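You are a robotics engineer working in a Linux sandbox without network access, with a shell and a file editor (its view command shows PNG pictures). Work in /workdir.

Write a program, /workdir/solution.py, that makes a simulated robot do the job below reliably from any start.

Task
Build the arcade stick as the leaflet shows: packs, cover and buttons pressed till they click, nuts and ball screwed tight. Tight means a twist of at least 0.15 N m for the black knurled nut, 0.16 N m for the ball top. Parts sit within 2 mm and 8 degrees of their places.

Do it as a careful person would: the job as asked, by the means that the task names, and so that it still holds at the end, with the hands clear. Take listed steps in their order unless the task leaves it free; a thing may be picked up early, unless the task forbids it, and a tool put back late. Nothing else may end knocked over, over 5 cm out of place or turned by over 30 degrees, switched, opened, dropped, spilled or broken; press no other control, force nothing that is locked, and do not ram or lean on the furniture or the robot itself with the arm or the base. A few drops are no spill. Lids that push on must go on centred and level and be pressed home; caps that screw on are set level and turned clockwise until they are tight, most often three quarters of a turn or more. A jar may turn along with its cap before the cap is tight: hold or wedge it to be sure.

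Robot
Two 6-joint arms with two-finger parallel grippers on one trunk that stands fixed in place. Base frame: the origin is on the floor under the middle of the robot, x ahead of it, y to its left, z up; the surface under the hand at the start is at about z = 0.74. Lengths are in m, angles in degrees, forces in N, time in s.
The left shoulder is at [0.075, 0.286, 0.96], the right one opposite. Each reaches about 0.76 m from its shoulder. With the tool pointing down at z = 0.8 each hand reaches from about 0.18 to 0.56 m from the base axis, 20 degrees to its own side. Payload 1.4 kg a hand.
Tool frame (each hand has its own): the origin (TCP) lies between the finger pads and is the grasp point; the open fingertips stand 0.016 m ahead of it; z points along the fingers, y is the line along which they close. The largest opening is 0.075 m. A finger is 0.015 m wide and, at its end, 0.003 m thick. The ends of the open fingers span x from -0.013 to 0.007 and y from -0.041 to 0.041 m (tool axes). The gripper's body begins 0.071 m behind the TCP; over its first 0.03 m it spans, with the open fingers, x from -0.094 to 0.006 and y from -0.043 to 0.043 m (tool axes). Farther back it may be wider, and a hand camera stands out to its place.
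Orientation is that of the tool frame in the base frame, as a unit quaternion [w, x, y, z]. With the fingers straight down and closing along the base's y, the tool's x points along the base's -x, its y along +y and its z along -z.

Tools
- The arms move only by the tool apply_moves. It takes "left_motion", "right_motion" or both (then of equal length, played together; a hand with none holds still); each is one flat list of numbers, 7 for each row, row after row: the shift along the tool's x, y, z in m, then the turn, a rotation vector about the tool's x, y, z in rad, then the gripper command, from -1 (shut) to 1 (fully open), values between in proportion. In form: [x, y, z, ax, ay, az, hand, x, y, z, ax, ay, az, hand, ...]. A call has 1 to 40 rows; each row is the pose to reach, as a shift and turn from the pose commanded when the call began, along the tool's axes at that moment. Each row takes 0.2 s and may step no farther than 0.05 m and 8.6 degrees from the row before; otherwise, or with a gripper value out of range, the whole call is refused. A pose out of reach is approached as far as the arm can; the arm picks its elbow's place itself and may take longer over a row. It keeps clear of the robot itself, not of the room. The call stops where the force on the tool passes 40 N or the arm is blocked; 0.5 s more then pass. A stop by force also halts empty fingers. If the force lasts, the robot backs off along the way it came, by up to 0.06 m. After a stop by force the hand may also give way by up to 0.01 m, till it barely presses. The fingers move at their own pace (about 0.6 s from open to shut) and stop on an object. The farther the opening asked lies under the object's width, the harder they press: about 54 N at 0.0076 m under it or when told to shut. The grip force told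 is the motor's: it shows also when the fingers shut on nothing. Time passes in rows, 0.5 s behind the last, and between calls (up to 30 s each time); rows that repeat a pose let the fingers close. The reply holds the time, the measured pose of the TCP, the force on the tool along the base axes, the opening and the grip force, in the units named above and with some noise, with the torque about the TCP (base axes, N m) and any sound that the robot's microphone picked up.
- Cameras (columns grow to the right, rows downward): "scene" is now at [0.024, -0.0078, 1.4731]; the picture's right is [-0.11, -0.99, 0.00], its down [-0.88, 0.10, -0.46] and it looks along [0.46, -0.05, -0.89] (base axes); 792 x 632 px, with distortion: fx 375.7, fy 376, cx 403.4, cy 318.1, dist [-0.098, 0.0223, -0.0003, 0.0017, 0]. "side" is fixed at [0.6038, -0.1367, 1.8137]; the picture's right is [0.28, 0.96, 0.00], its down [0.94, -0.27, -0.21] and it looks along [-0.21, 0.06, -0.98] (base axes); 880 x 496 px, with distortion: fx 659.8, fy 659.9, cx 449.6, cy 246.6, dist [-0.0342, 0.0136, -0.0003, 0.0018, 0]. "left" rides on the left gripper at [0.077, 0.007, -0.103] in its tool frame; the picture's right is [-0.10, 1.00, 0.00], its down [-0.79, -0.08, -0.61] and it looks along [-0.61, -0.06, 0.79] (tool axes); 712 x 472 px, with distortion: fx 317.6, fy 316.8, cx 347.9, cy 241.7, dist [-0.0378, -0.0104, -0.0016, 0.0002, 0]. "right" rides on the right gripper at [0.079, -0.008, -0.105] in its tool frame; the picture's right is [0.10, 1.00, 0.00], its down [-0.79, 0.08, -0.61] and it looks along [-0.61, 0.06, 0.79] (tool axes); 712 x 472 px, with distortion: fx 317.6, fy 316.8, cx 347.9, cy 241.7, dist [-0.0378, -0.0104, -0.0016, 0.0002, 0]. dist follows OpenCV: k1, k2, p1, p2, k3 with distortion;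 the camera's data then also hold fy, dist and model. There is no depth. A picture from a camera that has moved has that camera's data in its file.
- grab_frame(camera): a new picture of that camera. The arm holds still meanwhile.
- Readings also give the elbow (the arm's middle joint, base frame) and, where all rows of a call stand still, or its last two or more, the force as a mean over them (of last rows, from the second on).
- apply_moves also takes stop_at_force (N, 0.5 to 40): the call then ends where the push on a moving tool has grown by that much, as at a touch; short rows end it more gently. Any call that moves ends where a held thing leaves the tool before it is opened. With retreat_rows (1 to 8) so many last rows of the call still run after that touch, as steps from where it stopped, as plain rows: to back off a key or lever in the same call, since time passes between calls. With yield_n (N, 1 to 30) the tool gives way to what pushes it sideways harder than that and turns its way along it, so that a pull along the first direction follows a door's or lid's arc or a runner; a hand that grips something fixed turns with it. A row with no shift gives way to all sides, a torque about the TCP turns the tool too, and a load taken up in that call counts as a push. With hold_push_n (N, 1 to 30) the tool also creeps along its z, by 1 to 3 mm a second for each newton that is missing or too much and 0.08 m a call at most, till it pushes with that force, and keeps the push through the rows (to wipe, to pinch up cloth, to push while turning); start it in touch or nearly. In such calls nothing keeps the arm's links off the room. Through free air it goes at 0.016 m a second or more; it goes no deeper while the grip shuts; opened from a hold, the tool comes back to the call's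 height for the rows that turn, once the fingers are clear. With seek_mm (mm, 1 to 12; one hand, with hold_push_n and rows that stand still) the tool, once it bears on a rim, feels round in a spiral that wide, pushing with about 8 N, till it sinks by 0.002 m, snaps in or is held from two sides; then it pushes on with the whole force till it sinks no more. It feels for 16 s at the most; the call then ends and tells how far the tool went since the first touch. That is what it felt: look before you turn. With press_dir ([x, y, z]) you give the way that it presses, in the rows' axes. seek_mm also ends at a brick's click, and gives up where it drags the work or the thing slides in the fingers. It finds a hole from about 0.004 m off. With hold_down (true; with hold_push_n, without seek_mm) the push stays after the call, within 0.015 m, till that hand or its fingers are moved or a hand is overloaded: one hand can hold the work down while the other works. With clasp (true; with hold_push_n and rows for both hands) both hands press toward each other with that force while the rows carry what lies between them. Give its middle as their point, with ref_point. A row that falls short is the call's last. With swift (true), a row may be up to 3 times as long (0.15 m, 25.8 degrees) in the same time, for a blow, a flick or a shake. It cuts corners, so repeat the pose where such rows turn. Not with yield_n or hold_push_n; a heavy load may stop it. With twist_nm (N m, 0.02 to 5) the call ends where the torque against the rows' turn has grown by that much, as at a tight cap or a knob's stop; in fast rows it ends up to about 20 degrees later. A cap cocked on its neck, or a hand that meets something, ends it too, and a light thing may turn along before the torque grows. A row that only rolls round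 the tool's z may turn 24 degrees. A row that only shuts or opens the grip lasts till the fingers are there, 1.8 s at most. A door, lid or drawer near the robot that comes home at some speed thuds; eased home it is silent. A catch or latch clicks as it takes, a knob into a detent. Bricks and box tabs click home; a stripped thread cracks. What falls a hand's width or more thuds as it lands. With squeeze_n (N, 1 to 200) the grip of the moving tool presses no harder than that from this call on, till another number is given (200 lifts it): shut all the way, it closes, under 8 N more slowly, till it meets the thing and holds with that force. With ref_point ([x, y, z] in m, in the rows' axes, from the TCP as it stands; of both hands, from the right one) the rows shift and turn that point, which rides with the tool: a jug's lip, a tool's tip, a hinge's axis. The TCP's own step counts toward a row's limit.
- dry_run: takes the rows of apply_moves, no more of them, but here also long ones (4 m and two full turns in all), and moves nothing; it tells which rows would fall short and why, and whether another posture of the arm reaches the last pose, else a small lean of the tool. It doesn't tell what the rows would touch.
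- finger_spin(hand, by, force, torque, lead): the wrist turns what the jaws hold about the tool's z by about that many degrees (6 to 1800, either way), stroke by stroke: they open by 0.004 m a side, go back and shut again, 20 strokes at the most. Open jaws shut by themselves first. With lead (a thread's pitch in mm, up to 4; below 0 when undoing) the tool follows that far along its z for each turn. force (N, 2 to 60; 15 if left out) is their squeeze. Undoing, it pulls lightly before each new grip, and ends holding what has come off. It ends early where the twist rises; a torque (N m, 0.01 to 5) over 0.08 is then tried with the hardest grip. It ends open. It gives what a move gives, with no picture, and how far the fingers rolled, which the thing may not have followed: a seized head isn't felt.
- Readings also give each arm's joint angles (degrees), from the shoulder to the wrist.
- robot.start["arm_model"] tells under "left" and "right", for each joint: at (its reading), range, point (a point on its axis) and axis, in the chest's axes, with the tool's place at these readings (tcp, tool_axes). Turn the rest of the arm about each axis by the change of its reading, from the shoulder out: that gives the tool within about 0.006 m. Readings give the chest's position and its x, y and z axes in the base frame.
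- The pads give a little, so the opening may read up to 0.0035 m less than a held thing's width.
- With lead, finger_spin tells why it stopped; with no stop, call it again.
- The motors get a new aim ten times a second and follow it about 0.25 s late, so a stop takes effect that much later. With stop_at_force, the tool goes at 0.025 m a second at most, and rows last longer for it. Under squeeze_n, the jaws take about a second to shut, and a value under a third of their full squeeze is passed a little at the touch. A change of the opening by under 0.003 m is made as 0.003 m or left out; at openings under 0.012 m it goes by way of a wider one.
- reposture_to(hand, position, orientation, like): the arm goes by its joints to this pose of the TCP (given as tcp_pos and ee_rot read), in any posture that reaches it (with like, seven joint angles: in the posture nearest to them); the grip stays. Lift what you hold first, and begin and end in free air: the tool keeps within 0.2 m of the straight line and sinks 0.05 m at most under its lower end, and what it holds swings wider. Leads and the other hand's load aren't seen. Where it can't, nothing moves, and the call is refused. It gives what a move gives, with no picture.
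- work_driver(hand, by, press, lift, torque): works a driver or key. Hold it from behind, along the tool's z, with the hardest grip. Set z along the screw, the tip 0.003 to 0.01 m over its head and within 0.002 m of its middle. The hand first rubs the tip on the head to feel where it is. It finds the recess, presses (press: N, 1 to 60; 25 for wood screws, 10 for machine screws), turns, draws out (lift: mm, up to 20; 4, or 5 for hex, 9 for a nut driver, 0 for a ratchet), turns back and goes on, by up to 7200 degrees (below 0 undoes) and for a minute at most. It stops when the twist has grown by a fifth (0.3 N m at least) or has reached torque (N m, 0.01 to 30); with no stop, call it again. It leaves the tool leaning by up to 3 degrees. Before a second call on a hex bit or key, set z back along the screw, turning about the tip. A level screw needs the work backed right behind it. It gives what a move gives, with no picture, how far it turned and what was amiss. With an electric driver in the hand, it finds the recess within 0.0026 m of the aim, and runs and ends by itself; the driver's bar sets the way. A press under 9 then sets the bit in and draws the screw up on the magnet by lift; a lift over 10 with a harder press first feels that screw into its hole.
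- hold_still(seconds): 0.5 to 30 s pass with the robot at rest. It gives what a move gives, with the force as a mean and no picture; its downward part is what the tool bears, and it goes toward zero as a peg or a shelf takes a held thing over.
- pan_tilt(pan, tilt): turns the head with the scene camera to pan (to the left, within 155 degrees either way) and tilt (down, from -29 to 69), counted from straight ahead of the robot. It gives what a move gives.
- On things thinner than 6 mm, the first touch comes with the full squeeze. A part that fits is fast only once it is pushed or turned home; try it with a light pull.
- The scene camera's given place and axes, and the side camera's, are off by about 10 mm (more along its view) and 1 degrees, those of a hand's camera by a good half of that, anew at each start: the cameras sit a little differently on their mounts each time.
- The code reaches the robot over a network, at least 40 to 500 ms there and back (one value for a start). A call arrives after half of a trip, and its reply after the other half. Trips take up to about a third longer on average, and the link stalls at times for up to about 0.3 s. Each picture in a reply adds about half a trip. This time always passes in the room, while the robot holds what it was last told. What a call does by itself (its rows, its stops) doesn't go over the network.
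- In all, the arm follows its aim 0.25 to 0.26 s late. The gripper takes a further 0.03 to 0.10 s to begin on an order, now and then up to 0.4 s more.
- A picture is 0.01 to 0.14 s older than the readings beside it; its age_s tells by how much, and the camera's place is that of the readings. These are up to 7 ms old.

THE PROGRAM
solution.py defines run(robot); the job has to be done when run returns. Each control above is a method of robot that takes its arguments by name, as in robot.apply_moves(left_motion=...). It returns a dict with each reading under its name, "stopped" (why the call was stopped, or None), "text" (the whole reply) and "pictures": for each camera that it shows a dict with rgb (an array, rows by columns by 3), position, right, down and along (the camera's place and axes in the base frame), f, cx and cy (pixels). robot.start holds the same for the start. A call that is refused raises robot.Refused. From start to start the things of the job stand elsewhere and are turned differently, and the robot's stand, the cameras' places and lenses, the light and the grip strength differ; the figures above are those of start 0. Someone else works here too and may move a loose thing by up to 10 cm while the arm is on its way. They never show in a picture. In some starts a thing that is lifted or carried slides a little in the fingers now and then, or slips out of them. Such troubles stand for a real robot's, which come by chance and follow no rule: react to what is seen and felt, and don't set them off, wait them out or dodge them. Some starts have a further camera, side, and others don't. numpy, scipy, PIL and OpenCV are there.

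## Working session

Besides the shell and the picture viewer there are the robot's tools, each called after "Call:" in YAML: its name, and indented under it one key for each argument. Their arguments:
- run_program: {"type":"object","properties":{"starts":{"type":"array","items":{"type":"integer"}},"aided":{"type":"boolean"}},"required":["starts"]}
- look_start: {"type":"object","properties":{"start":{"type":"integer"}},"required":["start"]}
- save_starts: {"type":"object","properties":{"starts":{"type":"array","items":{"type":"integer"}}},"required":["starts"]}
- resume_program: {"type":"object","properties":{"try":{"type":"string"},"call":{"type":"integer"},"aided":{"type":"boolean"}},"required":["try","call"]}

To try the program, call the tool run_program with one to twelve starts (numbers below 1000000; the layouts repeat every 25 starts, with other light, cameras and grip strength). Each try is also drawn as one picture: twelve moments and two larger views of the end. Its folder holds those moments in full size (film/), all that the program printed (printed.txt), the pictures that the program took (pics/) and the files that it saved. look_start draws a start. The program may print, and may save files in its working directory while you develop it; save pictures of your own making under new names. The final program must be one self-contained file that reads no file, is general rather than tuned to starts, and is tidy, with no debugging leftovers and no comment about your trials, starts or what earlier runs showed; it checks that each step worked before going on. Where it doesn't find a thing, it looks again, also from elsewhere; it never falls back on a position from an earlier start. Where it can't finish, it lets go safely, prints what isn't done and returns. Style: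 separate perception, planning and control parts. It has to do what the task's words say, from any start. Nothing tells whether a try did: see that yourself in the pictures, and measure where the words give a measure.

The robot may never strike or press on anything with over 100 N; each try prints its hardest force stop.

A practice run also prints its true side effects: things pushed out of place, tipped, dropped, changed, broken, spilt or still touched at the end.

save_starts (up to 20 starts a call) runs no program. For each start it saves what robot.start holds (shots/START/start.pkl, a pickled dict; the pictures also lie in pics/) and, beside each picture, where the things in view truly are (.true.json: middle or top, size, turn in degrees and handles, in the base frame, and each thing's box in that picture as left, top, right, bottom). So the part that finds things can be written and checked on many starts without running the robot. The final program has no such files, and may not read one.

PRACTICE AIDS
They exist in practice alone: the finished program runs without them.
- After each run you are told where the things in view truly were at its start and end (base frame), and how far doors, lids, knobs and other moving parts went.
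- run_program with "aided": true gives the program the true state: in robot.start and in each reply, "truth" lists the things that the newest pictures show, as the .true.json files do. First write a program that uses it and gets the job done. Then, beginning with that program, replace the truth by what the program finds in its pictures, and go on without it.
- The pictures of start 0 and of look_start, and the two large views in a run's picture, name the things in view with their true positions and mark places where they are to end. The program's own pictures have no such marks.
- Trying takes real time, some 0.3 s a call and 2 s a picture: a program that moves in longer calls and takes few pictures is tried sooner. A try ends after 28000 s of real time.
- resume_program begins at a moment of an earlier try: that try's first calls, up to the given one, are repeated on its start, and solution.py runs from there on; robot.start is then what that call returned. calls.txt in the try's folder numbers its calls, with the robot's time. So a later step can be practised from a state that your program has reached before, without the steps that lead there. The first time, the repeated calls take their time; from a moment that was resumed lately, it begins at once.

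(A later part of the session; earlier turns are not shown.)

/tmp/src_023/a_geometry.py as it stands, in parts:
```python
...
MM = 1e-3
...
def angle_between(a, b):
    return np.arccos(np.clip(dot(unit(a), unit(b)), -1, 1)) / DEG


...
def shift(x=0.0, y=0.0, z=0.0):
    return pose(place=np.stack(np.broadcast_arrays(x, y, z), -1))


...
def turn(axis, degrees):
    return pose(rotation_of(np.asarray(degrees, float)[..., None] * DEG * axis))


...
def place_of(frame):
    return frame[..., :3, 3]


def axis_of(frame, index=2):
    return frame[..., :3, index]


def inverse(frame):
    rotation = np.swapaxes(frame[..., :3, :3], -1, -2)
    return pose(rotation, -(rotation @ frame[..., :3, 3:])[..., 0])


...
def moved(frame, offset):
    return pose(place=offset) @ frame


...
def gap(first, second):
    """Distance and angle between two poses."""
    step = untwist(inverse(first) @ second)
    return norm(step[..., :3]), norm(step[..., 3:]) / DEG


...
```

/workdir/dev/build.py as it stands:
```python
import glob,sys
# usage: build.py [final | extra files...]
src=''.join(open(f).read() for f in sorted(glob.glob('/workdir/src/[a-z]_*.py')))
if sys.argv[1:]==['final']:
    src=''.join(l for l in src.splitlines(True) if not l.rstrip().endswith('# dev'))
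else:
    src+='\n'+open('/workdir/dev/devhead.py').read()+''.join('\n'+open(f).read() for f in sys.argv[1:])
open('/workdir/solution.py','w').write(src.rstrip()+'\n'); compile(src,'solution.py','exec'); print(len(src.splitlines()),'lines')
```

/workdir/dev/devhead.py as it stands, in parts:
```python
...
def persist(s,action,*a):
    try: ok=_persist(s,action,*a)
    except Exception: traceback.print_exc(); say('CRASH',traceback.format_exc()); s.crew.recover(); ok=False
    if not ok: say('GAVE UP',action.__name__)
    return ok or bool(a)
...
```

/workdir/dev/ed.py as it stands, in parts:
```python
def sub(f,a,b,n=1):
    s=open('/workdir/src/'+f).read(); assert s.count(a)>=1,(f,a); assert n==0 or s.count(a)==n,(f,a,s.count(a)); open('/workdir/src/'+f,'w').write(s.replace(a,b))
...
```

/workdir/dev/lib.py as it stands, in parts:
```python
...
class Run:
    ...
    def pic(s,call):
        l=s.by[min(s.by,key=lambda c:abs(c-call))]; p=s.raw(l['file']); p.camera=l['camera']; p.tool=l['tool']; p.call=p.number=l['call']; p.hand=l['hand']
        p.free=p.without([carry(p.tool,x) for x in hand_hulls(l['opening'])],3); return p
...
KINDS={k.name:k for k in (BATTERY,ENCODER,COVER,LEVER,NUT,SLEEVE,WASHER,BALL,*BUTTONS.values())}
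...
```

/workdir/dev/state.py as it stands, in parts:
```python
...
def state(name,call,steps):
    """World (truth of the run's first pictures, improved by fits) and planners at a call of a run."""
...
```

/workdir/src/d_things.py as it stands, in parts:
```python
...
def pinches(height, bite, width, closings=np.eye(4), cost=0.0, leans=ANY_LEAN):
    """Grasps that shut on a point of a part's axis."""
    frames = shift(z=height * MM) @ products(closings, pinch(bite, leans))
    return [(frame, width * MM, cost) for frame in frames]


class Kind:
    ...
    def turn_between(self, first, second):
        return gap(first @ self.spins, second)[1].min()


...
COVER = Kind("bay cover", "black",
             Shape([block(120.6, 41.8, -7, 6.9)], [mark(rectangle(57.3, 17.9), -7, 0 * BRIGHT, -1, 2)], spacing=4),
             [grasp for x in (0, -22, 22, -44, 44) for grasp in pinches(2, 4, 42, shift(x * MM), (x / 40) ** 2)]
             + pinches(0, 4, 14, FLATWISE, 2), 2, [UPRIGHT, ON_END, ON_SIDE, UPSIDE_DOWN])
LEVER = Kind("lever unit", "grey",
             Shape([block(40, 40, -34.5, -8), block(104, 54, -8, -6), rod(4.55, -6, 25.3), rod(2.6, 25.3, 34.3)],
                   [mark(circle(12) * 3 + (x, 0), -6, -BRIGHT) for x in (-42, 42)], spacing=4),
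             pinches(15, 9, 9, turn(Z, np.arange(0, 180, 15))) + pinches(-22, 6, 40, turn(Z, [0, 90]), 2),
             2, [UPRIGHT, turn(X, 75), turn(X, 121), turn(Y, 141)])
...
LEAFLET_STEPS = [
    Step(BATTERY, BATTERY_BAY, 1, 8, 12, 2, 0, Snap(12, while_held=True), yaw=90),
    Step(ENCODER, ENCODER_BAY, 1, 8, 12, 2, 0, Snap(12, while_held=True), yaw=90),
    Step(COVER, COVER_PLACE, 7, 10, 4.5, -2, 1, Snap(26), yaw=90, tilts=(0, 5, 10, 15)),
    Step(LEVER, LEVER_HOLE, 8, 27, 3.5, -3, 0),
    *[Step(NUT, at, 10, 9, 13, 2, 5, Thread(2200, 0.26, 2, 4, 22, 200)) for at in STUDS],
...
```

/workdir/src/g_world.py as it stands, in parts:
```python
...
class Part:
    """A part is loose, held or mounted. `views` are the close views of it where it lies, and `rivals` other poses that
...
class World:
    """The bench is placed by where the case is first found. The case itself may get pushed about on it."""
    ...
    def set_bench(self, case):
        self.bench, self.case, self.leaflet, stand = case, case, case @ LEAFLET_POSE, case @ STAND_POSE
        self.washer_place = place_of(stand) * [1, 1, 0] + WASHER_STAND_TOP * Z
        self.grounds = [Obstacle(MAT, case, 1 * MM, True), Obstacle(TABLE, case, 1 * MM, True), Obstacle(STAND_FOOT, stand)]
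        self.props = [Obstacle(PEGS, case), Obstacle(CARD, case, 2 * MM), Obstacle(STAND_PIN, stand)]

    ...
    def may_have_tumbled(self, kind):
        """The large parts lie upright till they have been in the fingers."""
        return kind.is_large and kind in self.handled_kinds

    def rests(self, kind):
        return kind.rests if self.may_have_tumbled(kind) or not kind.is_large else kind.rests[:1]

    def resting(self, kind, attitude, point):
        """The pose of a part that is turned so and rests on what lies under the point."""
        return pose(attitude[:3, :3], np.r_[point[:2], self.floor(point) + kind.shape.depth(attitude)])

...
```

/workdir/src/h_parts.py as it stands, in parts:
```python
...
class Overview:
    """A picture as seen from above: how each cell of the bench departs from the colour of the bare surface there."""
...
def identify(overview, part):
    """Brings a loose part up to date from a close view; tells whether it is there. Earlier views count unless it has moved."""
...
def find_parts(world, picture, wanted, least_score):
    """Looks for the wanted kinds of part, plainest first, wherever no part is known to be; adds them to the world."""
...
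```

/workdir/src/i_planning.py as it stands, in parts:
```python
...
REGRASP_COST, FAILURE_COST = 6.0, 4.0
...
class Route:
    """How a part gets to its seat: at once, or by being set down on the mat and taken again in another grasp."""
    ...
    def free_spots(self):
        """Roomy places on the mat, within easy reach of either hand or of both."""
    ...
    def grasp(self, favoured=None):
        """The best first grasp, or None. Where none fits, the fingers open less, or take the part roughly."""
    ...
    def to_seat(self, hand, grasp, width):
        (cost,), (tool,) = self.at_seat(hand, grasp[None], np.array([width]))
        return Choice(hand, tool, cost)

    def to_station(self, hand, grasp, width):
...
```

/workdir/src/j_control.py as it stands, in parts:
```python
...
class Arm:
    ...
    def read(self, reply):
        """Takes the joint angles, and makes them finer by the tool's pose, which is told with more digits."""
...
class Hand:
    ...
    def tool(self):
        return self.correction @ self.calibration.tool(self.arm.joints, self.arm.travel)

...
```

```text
, pictures = None if kind in self.world.last_places else self.confirmed(kind, seat), self.search_pictures(kind)
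                                                                 ~~~~~~~~~~~~~~^^^^^^^^^^^^
  File "solution.py", line 2419, in confirmed
    self.inspect(part)
    ~~~~~~~~~~~~^^^^^^
  File "solution.py", line 2400, in inspect
    if not self.examine(picture, part):
           ~~~~~~~~~~~~^^^^^^^^^^^^^^^
  File "solution.py", line 2381, in examine
    if not identify(overview, other) and other.support < 0.4:
           ~~~~~~~~^^^^^^^^^^^^^^^^^
  File "solution.py", line 1405, in identify
    drafts = drafts_near(overview, views[0], part)
  File "solution.py", line 1373, in drafts_near
    drafts += [(patch, frame) for frame in frames + [part.frame] * world.may_have_tumbled(kind)]
                                                    ~~~~~~~~~~~~~^~~~~~~~~~~~~~~~~~~~~~~~~~~~~~
TypeError: can't multiply sequence by non-int of type 'numpy.bool'
Traceback (most recent call last):
  File "solution.py", line 2738, in persist
    try: ok=_persist(s,action,*a)
            ~~~~~~~~^^^^^^^^^^^^^
  File "solution.py", line 2678, in persist
    action(*arguments)
    ~~~~~~^^^^^^^^^^^^
  File "solution.py", line 2764, in get
    cap(); b.empty_hands(); b.fetch(step); say('GOT',step.kind.name); truth(step.kind)
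                            ~~~~~~~^^^^^^
  File "solution.py", line 2535, in fetch
    part = self.scout.locate(step.kind, self.world.case @ step.seat)
  File "solution.py", line 2437, in locate
    part, pictures = None if kind in self.world.last_places else self.confirmed(kind, seat), self.search_pictures(kind)
                                                                 ~~~~~~~~~~~~~~^^^^^^^^^^^^
  File "solution.py", line 2419, in confirmed
    self.inspect(part)
    ~~~~~~~~~~~~^^^^^^
  File "solution.py", line 2400, in inspect
    if not self.examine(picture, part):
           ~~~~~~~~~~~~^^^^^^^^^^^^^^^
  File "solution.py", line 2381, in examine
    if not identify(overview, other) and other.support < 0.4:
           ~~~~~~~~^^^^^^^^^^^^^^^^^
  File "solution.py", line 1405, in identify
    drafts = drafts_near(overview, views[0], part)
  File "solution.py", line 1373, in drafts_near
    drafts += [(patch, frame) for frame in frames + [part.frame] * world.may_have_tumbled(kind)]
                                                    ~~~~~~~~~~~~~^~~~~~~~~~~~~~~~~~~~~~~~~~~~~~
TypeError: can't multiply sequence by non-int of type 'numpy.bool'

start 1123: the program ran to its end; ended at 65 s after 44 calls; force stops 0; side effects: none; picture: runs/024_start1123/film.png
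truly, at the start (base frame, m): lever unit middle [0.445, 0.325, 0.782], turned -90.0 degrees; shaft sleeve middle [0.454, 0.499, 0.746], turned 178.0 degrees; dust washer middle [0.335, 0.365, 0.758], turned -90.0 degrees; battery pack middle [0.485, 0.397, 0.757], turned -38.0 degrees; encoder module middle [0.397, 0.42, 0.757], turned -90.0 degrees; bay cover middle [0.27, 0.39, 0.755], turned -90.0 degrees; black knurled nut middle [0.26, 0.17, 0.755], turned -90.0 degrees; black knurled nut middle [0.217, 0.202, 0.75], turned -48.0 degrees; ball top middle [0.242, 0.276, 0.765], turned -136.0 degrees; small white button middle [0.325, -0.089, 0.762], turned 165.0 degrees; small orange button middle [0.521, -0.231, 0.762], turned 14.0 degrees; small white button middle [0.265, 0.125, 0.762], turned -174.0 degrees; large red button middle [0.357, -0.141, 0.762], turned 17.0 degrees; large yellow button middle [0.328, -0.196, 0.762], turned -110.0 degrees; large green button middle [0.265, 0.066, 0.762], turned -106.0 degrees; large blue button middle [0.26, -0.103, 0.762], turned -5.0 degrees
truly, at the end (base frame, m): lever unit middle [0.445, 0.325, 0.782], turned -90.0 degrees; shaft sleeve middle [0.454, 0.499, 0.746], turned 178.0 degrees; dust washer middle [0.335, 0.365, 0.758], turned -90.0 degrees; battery pack middle [0.485, 0.397, 0.757], turned -38.0 degrees; encoder module middle [0.397, 0.42, 0.757], turned -90.0 degrees; bay cover middle [0.27, 0.39, 0.755], turned -90.0 degrees; black knurled nut middle [0.26, 0.17, 0.755], turned -90.0 degrees; black knurled nut middle [0.217, 0.202, 0.75], turned -48.0 degrees; ball top middle [0.242, 0.276, 0.765], turned -136.0 degrees; small white button middle [0.325, -0.089, 0.762], turned 165.0 degrees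; small orange button middle [0.521, -0.231, 0.762], turned 14.0 degrees; small white button middle [0.265, 0.125, 0.762], turned -174.0 degrees; large red button middle [0.357, -0.141, 0.762], turned 17.0 degrees; large yellow button middle [0.328, -0.196, 0.762], turned -110.0 degrees; large green button middle [0.265, 0.066, 0.762], turned -106.0 degrees; large blue button middle [0.26, -0.103, 0.762], turned -5.0 degrees
step.seat)
  File "solution.py", line 2437, in locate
    part, pictures = None if kind in self.world.last_places else self.confirmed(kind, seat), self.search_pictures(kind)
                                                                 ~~~~~~~~~~~~~~^^^^^^^^^^^^
  File "solution.py", line 2419, in confirmed
    self.inspect(part)
    ~~~~~~~~~~~~^^^^^^
  File "solution.py", line 2400, in inspect
    if not self.examine(picture, part):
           ~~~~~~~~~~~~^^^^^^^^^^^^^^^
  File "solution.py", line 2381, in examine
    if not identify(overview, other) and other.support < 0.4:
           ~~~~~~~~^^^^^^^^^^^^^^^^^
  File "solution.py", line 1405, in identify
    drafts = drafts_near(overview, views[0], part)
  File "solution.py", line 1373, in drafts_near
    drafts += [(patch, frame) for frame in frames + [part.frame] * world.may_have_tumbled(kind)]
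                                                    ~~~~~~~~~~~~~^~~~~~~~~~~~~~~~~~~~~~~~~~~~~~
TypeError: can't multiply sequence by non-int of type 'numpy.bool'
Traceback (most recent call last):
  File "solution.py", line 2738, in persist
    try: ok=_persist(s,action,*a)
            ~~~~~~~~^^^^^^^^^^^^^
  File "solution.py", line 2678, in persist
    action(*arguments)
    ~~~~~~^^^^^^^^^^^^
  File "solution.py", line 2764, in get
    cap(); b.empty_hands(); b.fetch(step); say('GOT',step.kind.name); truth(step.kind)
                            ~~~~~~~^^^^^^
  File "solution.py", line 2535, in fetch
    part = self.scout.locate(step.kind, self.world.case @ step.seat)
  File "solution.py", line 2437, in locate
    part, pictures = None if kind in self.world.last_places else self.confirmed(kind, seat), self.search_pictures(kind)
                                                                 ~~~~~~~~~~~~~~^^^^^^^^^^^^
  File "solution.py", line 2419, in confirmed
    self.inspect(part)
    ~~~~~~~~~~~~^^^^^^
  File "solution.py", line 2400, in inspect
    if not self.examine(picture, part):
           ~~~~~~~~~~~~^^^^^^^^^^^^^^^
  File "solution.py", line 2378, in examine
    there = identify(overview, part)
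  File "solution.py", line 1405, in identify
    drafts = drafts_near(overview, views[0], part)
  File "solution.py", line 1373, in drafts_near
    drafts += [(patch, frame) for frame in frames + [part.frame] * world.may_have_tumbled(kind)]
                                                    ~~~~~~~~~~~~~^~~~~~~~~~~~~~~~~~~~~~~~~~~~~~
TypeError: can't multiply sequence by non-int of type 'numpy.bool'

start 1148: the program ran to its end; ended at 64 s after 44 calls; force stops 0; side effects: none; picture: runs/024_start1148/film.png
truly, at the start (base frame, m): lever unit middle [0.445, 0.325, 0.782], turned -90.0 degrees; shaft sleeve middle [0.454, 0.499, 0.746], turned 178.0 degrees; dust washer middle [0.335, 0.365, 0.758], turned -90.0 degrees; battery pack middle [0.485, 0.397, 0.757], turned -38.0 degrees; encoder module middle [0.397, 0.42, 0.757], turned -90.0 degrees; bay cover middle [0.27, 0.39, 0.755], turned -90.0 degrees; black knurled nut middle [0.26, 0.17, 0.755], turned -90.0 degrees; black knurled nut middle [0.217, 0.202, 0.75], turned -48.0 degrees; ball top middle [0.242, 0.276, 0.765], turned -136.0 degrees; small white button middle [0.325, -0.089, 0.762], turned 165.0 degrees; small orange button middle [0.521, -0.231, 0.762], turned 14.0 degrees; small white button middle [0.265, 0.125, 0.762], turned -174.0 degrees; large red button middle [0.357, -0.141, 0.762], turned 17.0 degrees; large yellow button middle [0.328, -0.196, 0.762], turned -110.0 degrees; large green button middle [0.265, 0.066, 0.762], turned -106.0 degrees; large blue button middle [0.26, -0.103, 0.762], turned -5.0 degrees
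truly, at the end (base frame, m): lever unit middle [0.445, 0.325, 0.782], turned -90.0 degrees; shaft sleeve middle [0.454, 0.499, 0.746], turned 178.0 degrees; dust washer middle [0.335, 0.365, 0.758], turned -90.0 degrees; battery pack middle [0.485, 0.397, 0.757], turned -38.0 degrees; encoder module middle [0.397, 0.42, 0.757], turned -90.0 degrees; bay cover middle [0.27, 0.39, 0.755], turned -90.0 degrees; black knurled nut middle [0.26, 0.17, 0.755], turned -90.0 degrees; black knurled nut middle [0.217, 0.202, 0.75], turned -48.0 degrees; ball top middle [0.242, 0.276, 0.765], turned -136.0 degrees; small white button middle [0.325, -0.089, 0.762], turned 165.0 degrees; small orange button middle [0.521, -0.231, 0.762], turned 14.0 degrees; small white button middle [0.265, 0.125, 0.762], turned -174.0 degrees; large red button middle [0.357, -0.141, 0.762], turned 17.0 degrees; large yellow button middle [0.328, -0.196, 0.762], turned -110.0 degrees; large green button middle [0.265, 0.066, 0.762], turned -106.0 degrees; large blue button middle [0.26, -0.103, 0.762], turned -5.0 degrees
, pictures = None if kind in self.world.last_places else self.confirmed(kind, seat), self.search_pictures(kind)
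                                                                 ~~~~~~~~~~~~~~^^^^^^^^^^^^
  File "solution.py", line 2419, in confirmed
    self.inspect(part)
    ~~~~~~~~~~~~^^^^^^
  File "solution.py", line 2400, in inspect
    if not self.examine(picture, part):
           ~~~~~~~~~~~~^^^^^^^^^^^^^^^
  File "solution.py", line 2381, in examine
    if not identify(overview, other) and other.support < 0.4:
           ~~~~~~~~^^^^^^^^^^^^^^^^^
  File "solution.py", line 1405, in identify
    drafts = drafts_near(overview, views[0], part)
  File "solution.py", line 1373, in drafts_near
    drafts += [(patch, frame) for frame in frames + [part.frame] * world.may_have_tumbled(kind)]
                                                    ~~~~~~~~~~~~~^~~~~~~~~~~~~~~~~~~~~~~~~~~~~~
TypeError: can't multiply sequence by non-int of type 'numpy.bool'
Traceback (most recent call last):
  File "solution.py", line 2738, in persist
    try: ok=_persist(s,action,*a)
            ~~~~~~~~^^^^^^^^^^^^^
  File "solution.py", line 2678, in persist
    action(*arguments)
    ~~~~~~^^^^^^^^^^^^
  File "solution.py", line 2764, in get
    cap(); b.empty_hands(); b.fetch(step); say('GOT',step.kind.name); truth(step.kind)
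                            ~~~~~~~^^^^^^
  File "solution.py", line 2535, in fetch
    part = self.scout.locate(step.kind, self.world.case @ step.seat)
  File "solution.py", line 2437, in locate
    part, pictures = None if kind in self.world.last_places else self.confirmed(kind, seat), self.search_pictures(kind)
                                                                 ~~~~~~~~~~~~~~^^^^^^^^^^^^
  File "solution.py", line 2419, in confirmed
    self.inspect(part)
    ~~~~~~~~~~~~^^^^^^
  File "solution.py", line 2400, in inspect
    if not self.examine(picture, part):
           ~~~~~~~~~~~~^^^^^^^^^^^^^^^
  File "solution.py", line 2381, in examine
    if not identify(overview, other) and other.support < 0.4:
           ~~~~~~~~^^^^^^^^^^^^^^^^^
  File "solution.py", line 1405, in identify
    drafts = drafts_near(overview, views[0], part)
  File "solution.py", line 1373, in drafts_near
    drafts += [(patch, frame) for frame in frames + [part.frame] * world.may_have_tumbled(kind)]
                                                    ~~~~~~~~~~~~~^~~~~~~~~~~~~~~~~~~~~~~~~~~~~~
TypeError: can't multiply sequence by non-int of type 'numpy.bool'
```

```bash
cd /workdir && cat > /tmp/e4.py <<'EOF'
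exec(open('dev/ed.py').read())
sub('h_parts.py','''        drafts += [(patch, frame) for frame in frames + [part.frame] * world.may_have_tumbled(kind)]
''','''        if world.may_have_tumbled(kind):
            frames.append(part.frame)
        drafts += [(patch, frame) for frame in frames]
''')
EOF
python3 /tmp/e4.py; sed -i 's/except Exception: traceback.print_exc(); say/except Exception as e: print("CRASH",repr(e)[:80]); say/' dev/devhead.py
cat > /tmp/c7.py <<'EOF'
exec(open('dev/lib.py').read())
i,n=map(int,sys.argv[1:3])
r=Run('023_start40%d'%(1+i)); W=World(); W.set_bench([l for l in r.L if l['tag']=='case'][0]['case']); W.handled_kinds=set(KINDS.values()); s=''
for name,kind in KINDS.items():
    l=[l for l in r.L if l['tag']=='fit' and l['was']==name==l['kind'] and l['score']>.8][0]
    part=Part(kind,l['before']); W.parts=[part]; t=time.process_time()
    ok=identify(Overview(W,r.pic(l['call'])),part)
    s+='%s %d %.1f/%.0f cpu %.1f; '%(name,ok,gap(part.frame,l['frame'])[0]/MM,kind.turn_between(part.frame,l['frame']),time.process_time()-t)
print(s)
W.parts=[]; find_parts(W,r.pic(l['call']),[LEVER,COVER],.3); print([(p.kind.name,place_of(p.frame)) for p in W.parts])
EOF
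bash dev/p2.sh /tmp/c7.py
cat > /tmp/c8.py <<'EOF'
exec(open('dev/state.py').read())
i,n=map(int,sys.argv[1:3])
r,W,PL=state('023_start401',70,2); kind=(COVER,LEVER)[i]; step=LEAFLET_STEPS[2+i]
part=[p for p in W.parts if p.kind is kind][0]; spot=Route(W,PL,part,step).free_spots()[0]
for rest in kind.rests[1:]:
  for yaw in (0,70,140):
    part.frame=W.resting(kind,turn(Z,yaw)@rest,spot); t=time.process_time(); s=''
    for k in range(5):
        R=Route(W,PL,part,step); g=R.grasp()
        if g is None: s+=' NONE'; break
        held=g.hand,inverse(part.frame)@g.tool,g.width; c=R.to_seat(*held).cost
        s+=' | tilt %.0f %s w%.0f %.1f%s lean %.0f'%(angle_between(axis_of(part.frame),Z),g.hand[0],g.width/MM,g.cost,' rough'*g.is_rough,angle_between(axis_of(g.tool),-Z))
        if not g.is_rough and (c<REGRASP_COST or c<R.to_station(*held).cost): s+=' SEAT'; break
        ch=R.to_station(*held)
        if not np.isfinite(ch.cost): s+=' NOSTATION'; break
        part.frame=moved(ch.tool@inverse(held[1]),-1.5*MM*Z)
    print(kind.name,s,'cpu %.0f'%(time.process_time()-t))
EOF
bash dev/p2.sh /tmp/c8.py
```

```text
battery pack 1 0.0/0 cpu 0.9; encoder 1 0.0/0 cpu 0.5; bay cover 1 0.0/0 cpu 0.5; lever unit 1 0.0/0 cpu 0.6; knurled nut 1 0.0/0 cpu 0.7; shaft sleeve 1 0.0/0 cpu 0.8; dust washer 1 0.0/0 cpu 0.8; ball top 1 0.0/3 cpu 0.4; red button 1 0.0/0 cpu 0.4; yellow button 1 0.0/0 cpu 0.4; green button 1 0.0/0 cpu 0.3; blue button 1 0.0/0 cpu 1.0; white button 1 0.0/0 cpu 0.7; orange button 1 0.0/0 cpu 0.4; 
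[]
battery pack 1 0.0/0 cpu 1.0; encoder 1 0.0/0 cpu 0.5; bay cover 1 0.0/0 cpu 0.5; lever unit 1 0.0/0 cpu 0.9; knurled nut 1 0.0/0 cpu 1.0; shaft sleeve 1 0.0/0 cpu 0.6; dust washer 1 0.0/0 cpu 1.0; ball top 1 0.0/1 cpu 0.4; red button 1 0.0/0 cpu 0.4; yellow button 1 0.0/0 cpu 0.3; green button 1 0.0/0 cpu 0.4; blue button 1 0.0/0 cpu 1.0; white button 1 0.0/0 cpu 0.6; orange button 1 0.0/0 cpu 0.4; 
[]
bay cover  | tilt 90 l w42 11.6 lean 8 | tilt 90 l w42 4.0 lean 52 SEAT cpu 2
bay cover  | tilt 90 l w42 5.3 lean 60 SEAT cpu 0
bay cover  | tilt 90 l w42 4.4 lean 45 SEAT cpu 0
bay cover  | tilt 90 r w14 17.3 lean 38 | tilt 90 l w42 4.2 lean 60 SEAT cpu 2
bay cover  | tilt 90 r w14 17.1 lean 38 | tilt 90 l w42 4.2 lean 60 SEAT cpu 2
bay cover  | tilt 90 l w14 17.4 lean 38 | tilt 90 l w42 4.5 lean 45 SEAT cpu 2
bay cover  | tilt 180 r w42 0.3 rough lean 6 NOSTATION cpu 3
bay cover  | tilt 180 r w42 0.3 rough lean 1 NOSTATION cpu 3
bay cover  | tilt 180 r w43 0.3 rough lean 6 NOSTATION cpu 4
lever unit  | tilt 75 r w9 3.3 lean 30 SEAT cpu 0
lever unit  | tilt 75 r w9 3.5 lean 30 SEAT cpu 0
lever unit  | tilt 75 l w9 3.2 lean 30 SEAT cpu 0
lever unit  | tilt 121 r w9 11.6 lean 16 | tilt 75 l w9 2.9 lean 38 SEAT cpu 3
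lever unit  | tilt 121 r w9 11.3 lean 16 | tilt 75 l w9 2.9 lean 38 SEAT cpu 3
lever unit  | tilt 121 l w40 13.2 lean 31 | tilt 75 l w9 2.8 lean 45 SEAT cpu 3
lever unit  | tilt 141 l w40 25.0 lean 48 | tilt 121 l w9 11.3 lean 16 | tilt 75 l w9 2.9 lean 45 SEAT cpu 7
lever unit  | tilt 141 r w40 24.9 lean 48 | tilt 121 r w9 11.3 lean 16 | tilt 75 l w9 2.9 lean 37 SEAT cpu 7
lever unit  | tilt 141 r w40 24.9 lean 52 | tilt 121 r w9 11.2 lean 24 | tilt 75 l w9 2.9 lean 37 SEAT cpu 7
```

```bash
cd /workdir && cat > /tmp/e5.py <<'EOF'
exec(open('dev/ed.py').read())
sub('d_things.py','''             [grasp for x in (0, -22, 22, -44, 44) for grasp in pinches(2, 4, 42, shift(x * MM), (x / 40) ** 2)]
''','''             [grasp for x in (0, -22, 22, -44, 44) for height, cost in ((2, 0), (-3, 2))
              for grasp in pinches(height, 4, 42, shift(x * MM), cost + (x / 40) ** 2)]
''')
EOF
python3 /tmp/e5.py; sed -i 's/^for rest in kind.rests\[1:\]:/for rest in kind.rests[::3]:/; s/kind=(COVER,LEVER)\[i\]; step=LEAFLET_STEPS\[2+i\]/kind=COVER; step=LEAFLET_STEPS[2]/; s/free_spots()\[0\]/free_spots()[i]/; s/for yaw in (0,70,140)/for yaw in (0,45,90,135)/' /tmp/c8.py; bash dev/p2.sh /tmp/c8.py
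```

```text
bay cover  | tilt 0 l w42 0.0 lean 0 SEAT cpu 0
bay cover  | tilt 0 l w42 0.0 lean 0 SEAT cpu 0
bay cover  | tilt 0 l w42 0.1 lean 8 SEAT cpu 0
bay cover  | tilt 0 l w42 0.1 lean 8 SEAT cpu 0
bay cover  | tilt 180 r w42 17.9 lean 30 | tilt 90 l w42 4.7 lean 60 SEAT cpu 3
bay cover  | tilt 180 r w42 17.9 lean 38 | tilt 90 l w42 4.7 lean 60 SEAT cpu 3
bay cover  | tilt 180 r w42 17.9 lean 30 | tilt 90 l w42 4.7 lean 60 SEAT cpu 3
bay cover  | tilt 180 l w42 17.8 lean 30 | tilt 90 l w42 4.7 lean 52 SEAT cpu 3
bay cover  | tilt 0 l w42 0.0 lean 0 SEAT cpu 0
bay cover  | tilt 0 l w42 0.1 lean 8 SEAT cpu 0
bay cover  | tilt 0 l w42 0.0 lean 0 SEAT cpu 0
bay cover  | tilt 0 l w42 0.1 lean 8 SEAT cpu 0
bay cover  | tilt 180 l w42 17.4 lean 45 | tilt 90 l w42 4.0 lean 52 SEAT cpu 3
bay cover  | tilt 180 l w42 17.5 lean 38 | tilt 90 l w42 4.0 lean 52 SEAT cpu 3
bay cover  | tilt 180 l w42 17.7 lean 38 | tilt 90 l w42 4.7 lean 52 SEAT cpu 3
bay cover  | tilt 180 l w42 17.2 lean 45 | tilt 90 l w42 4.0 lean 52 SEAT cpu 3
```

```bash
cd /workdir && python3 dev/build.py dev/x_drop.py
```

```text
2786 lines
```

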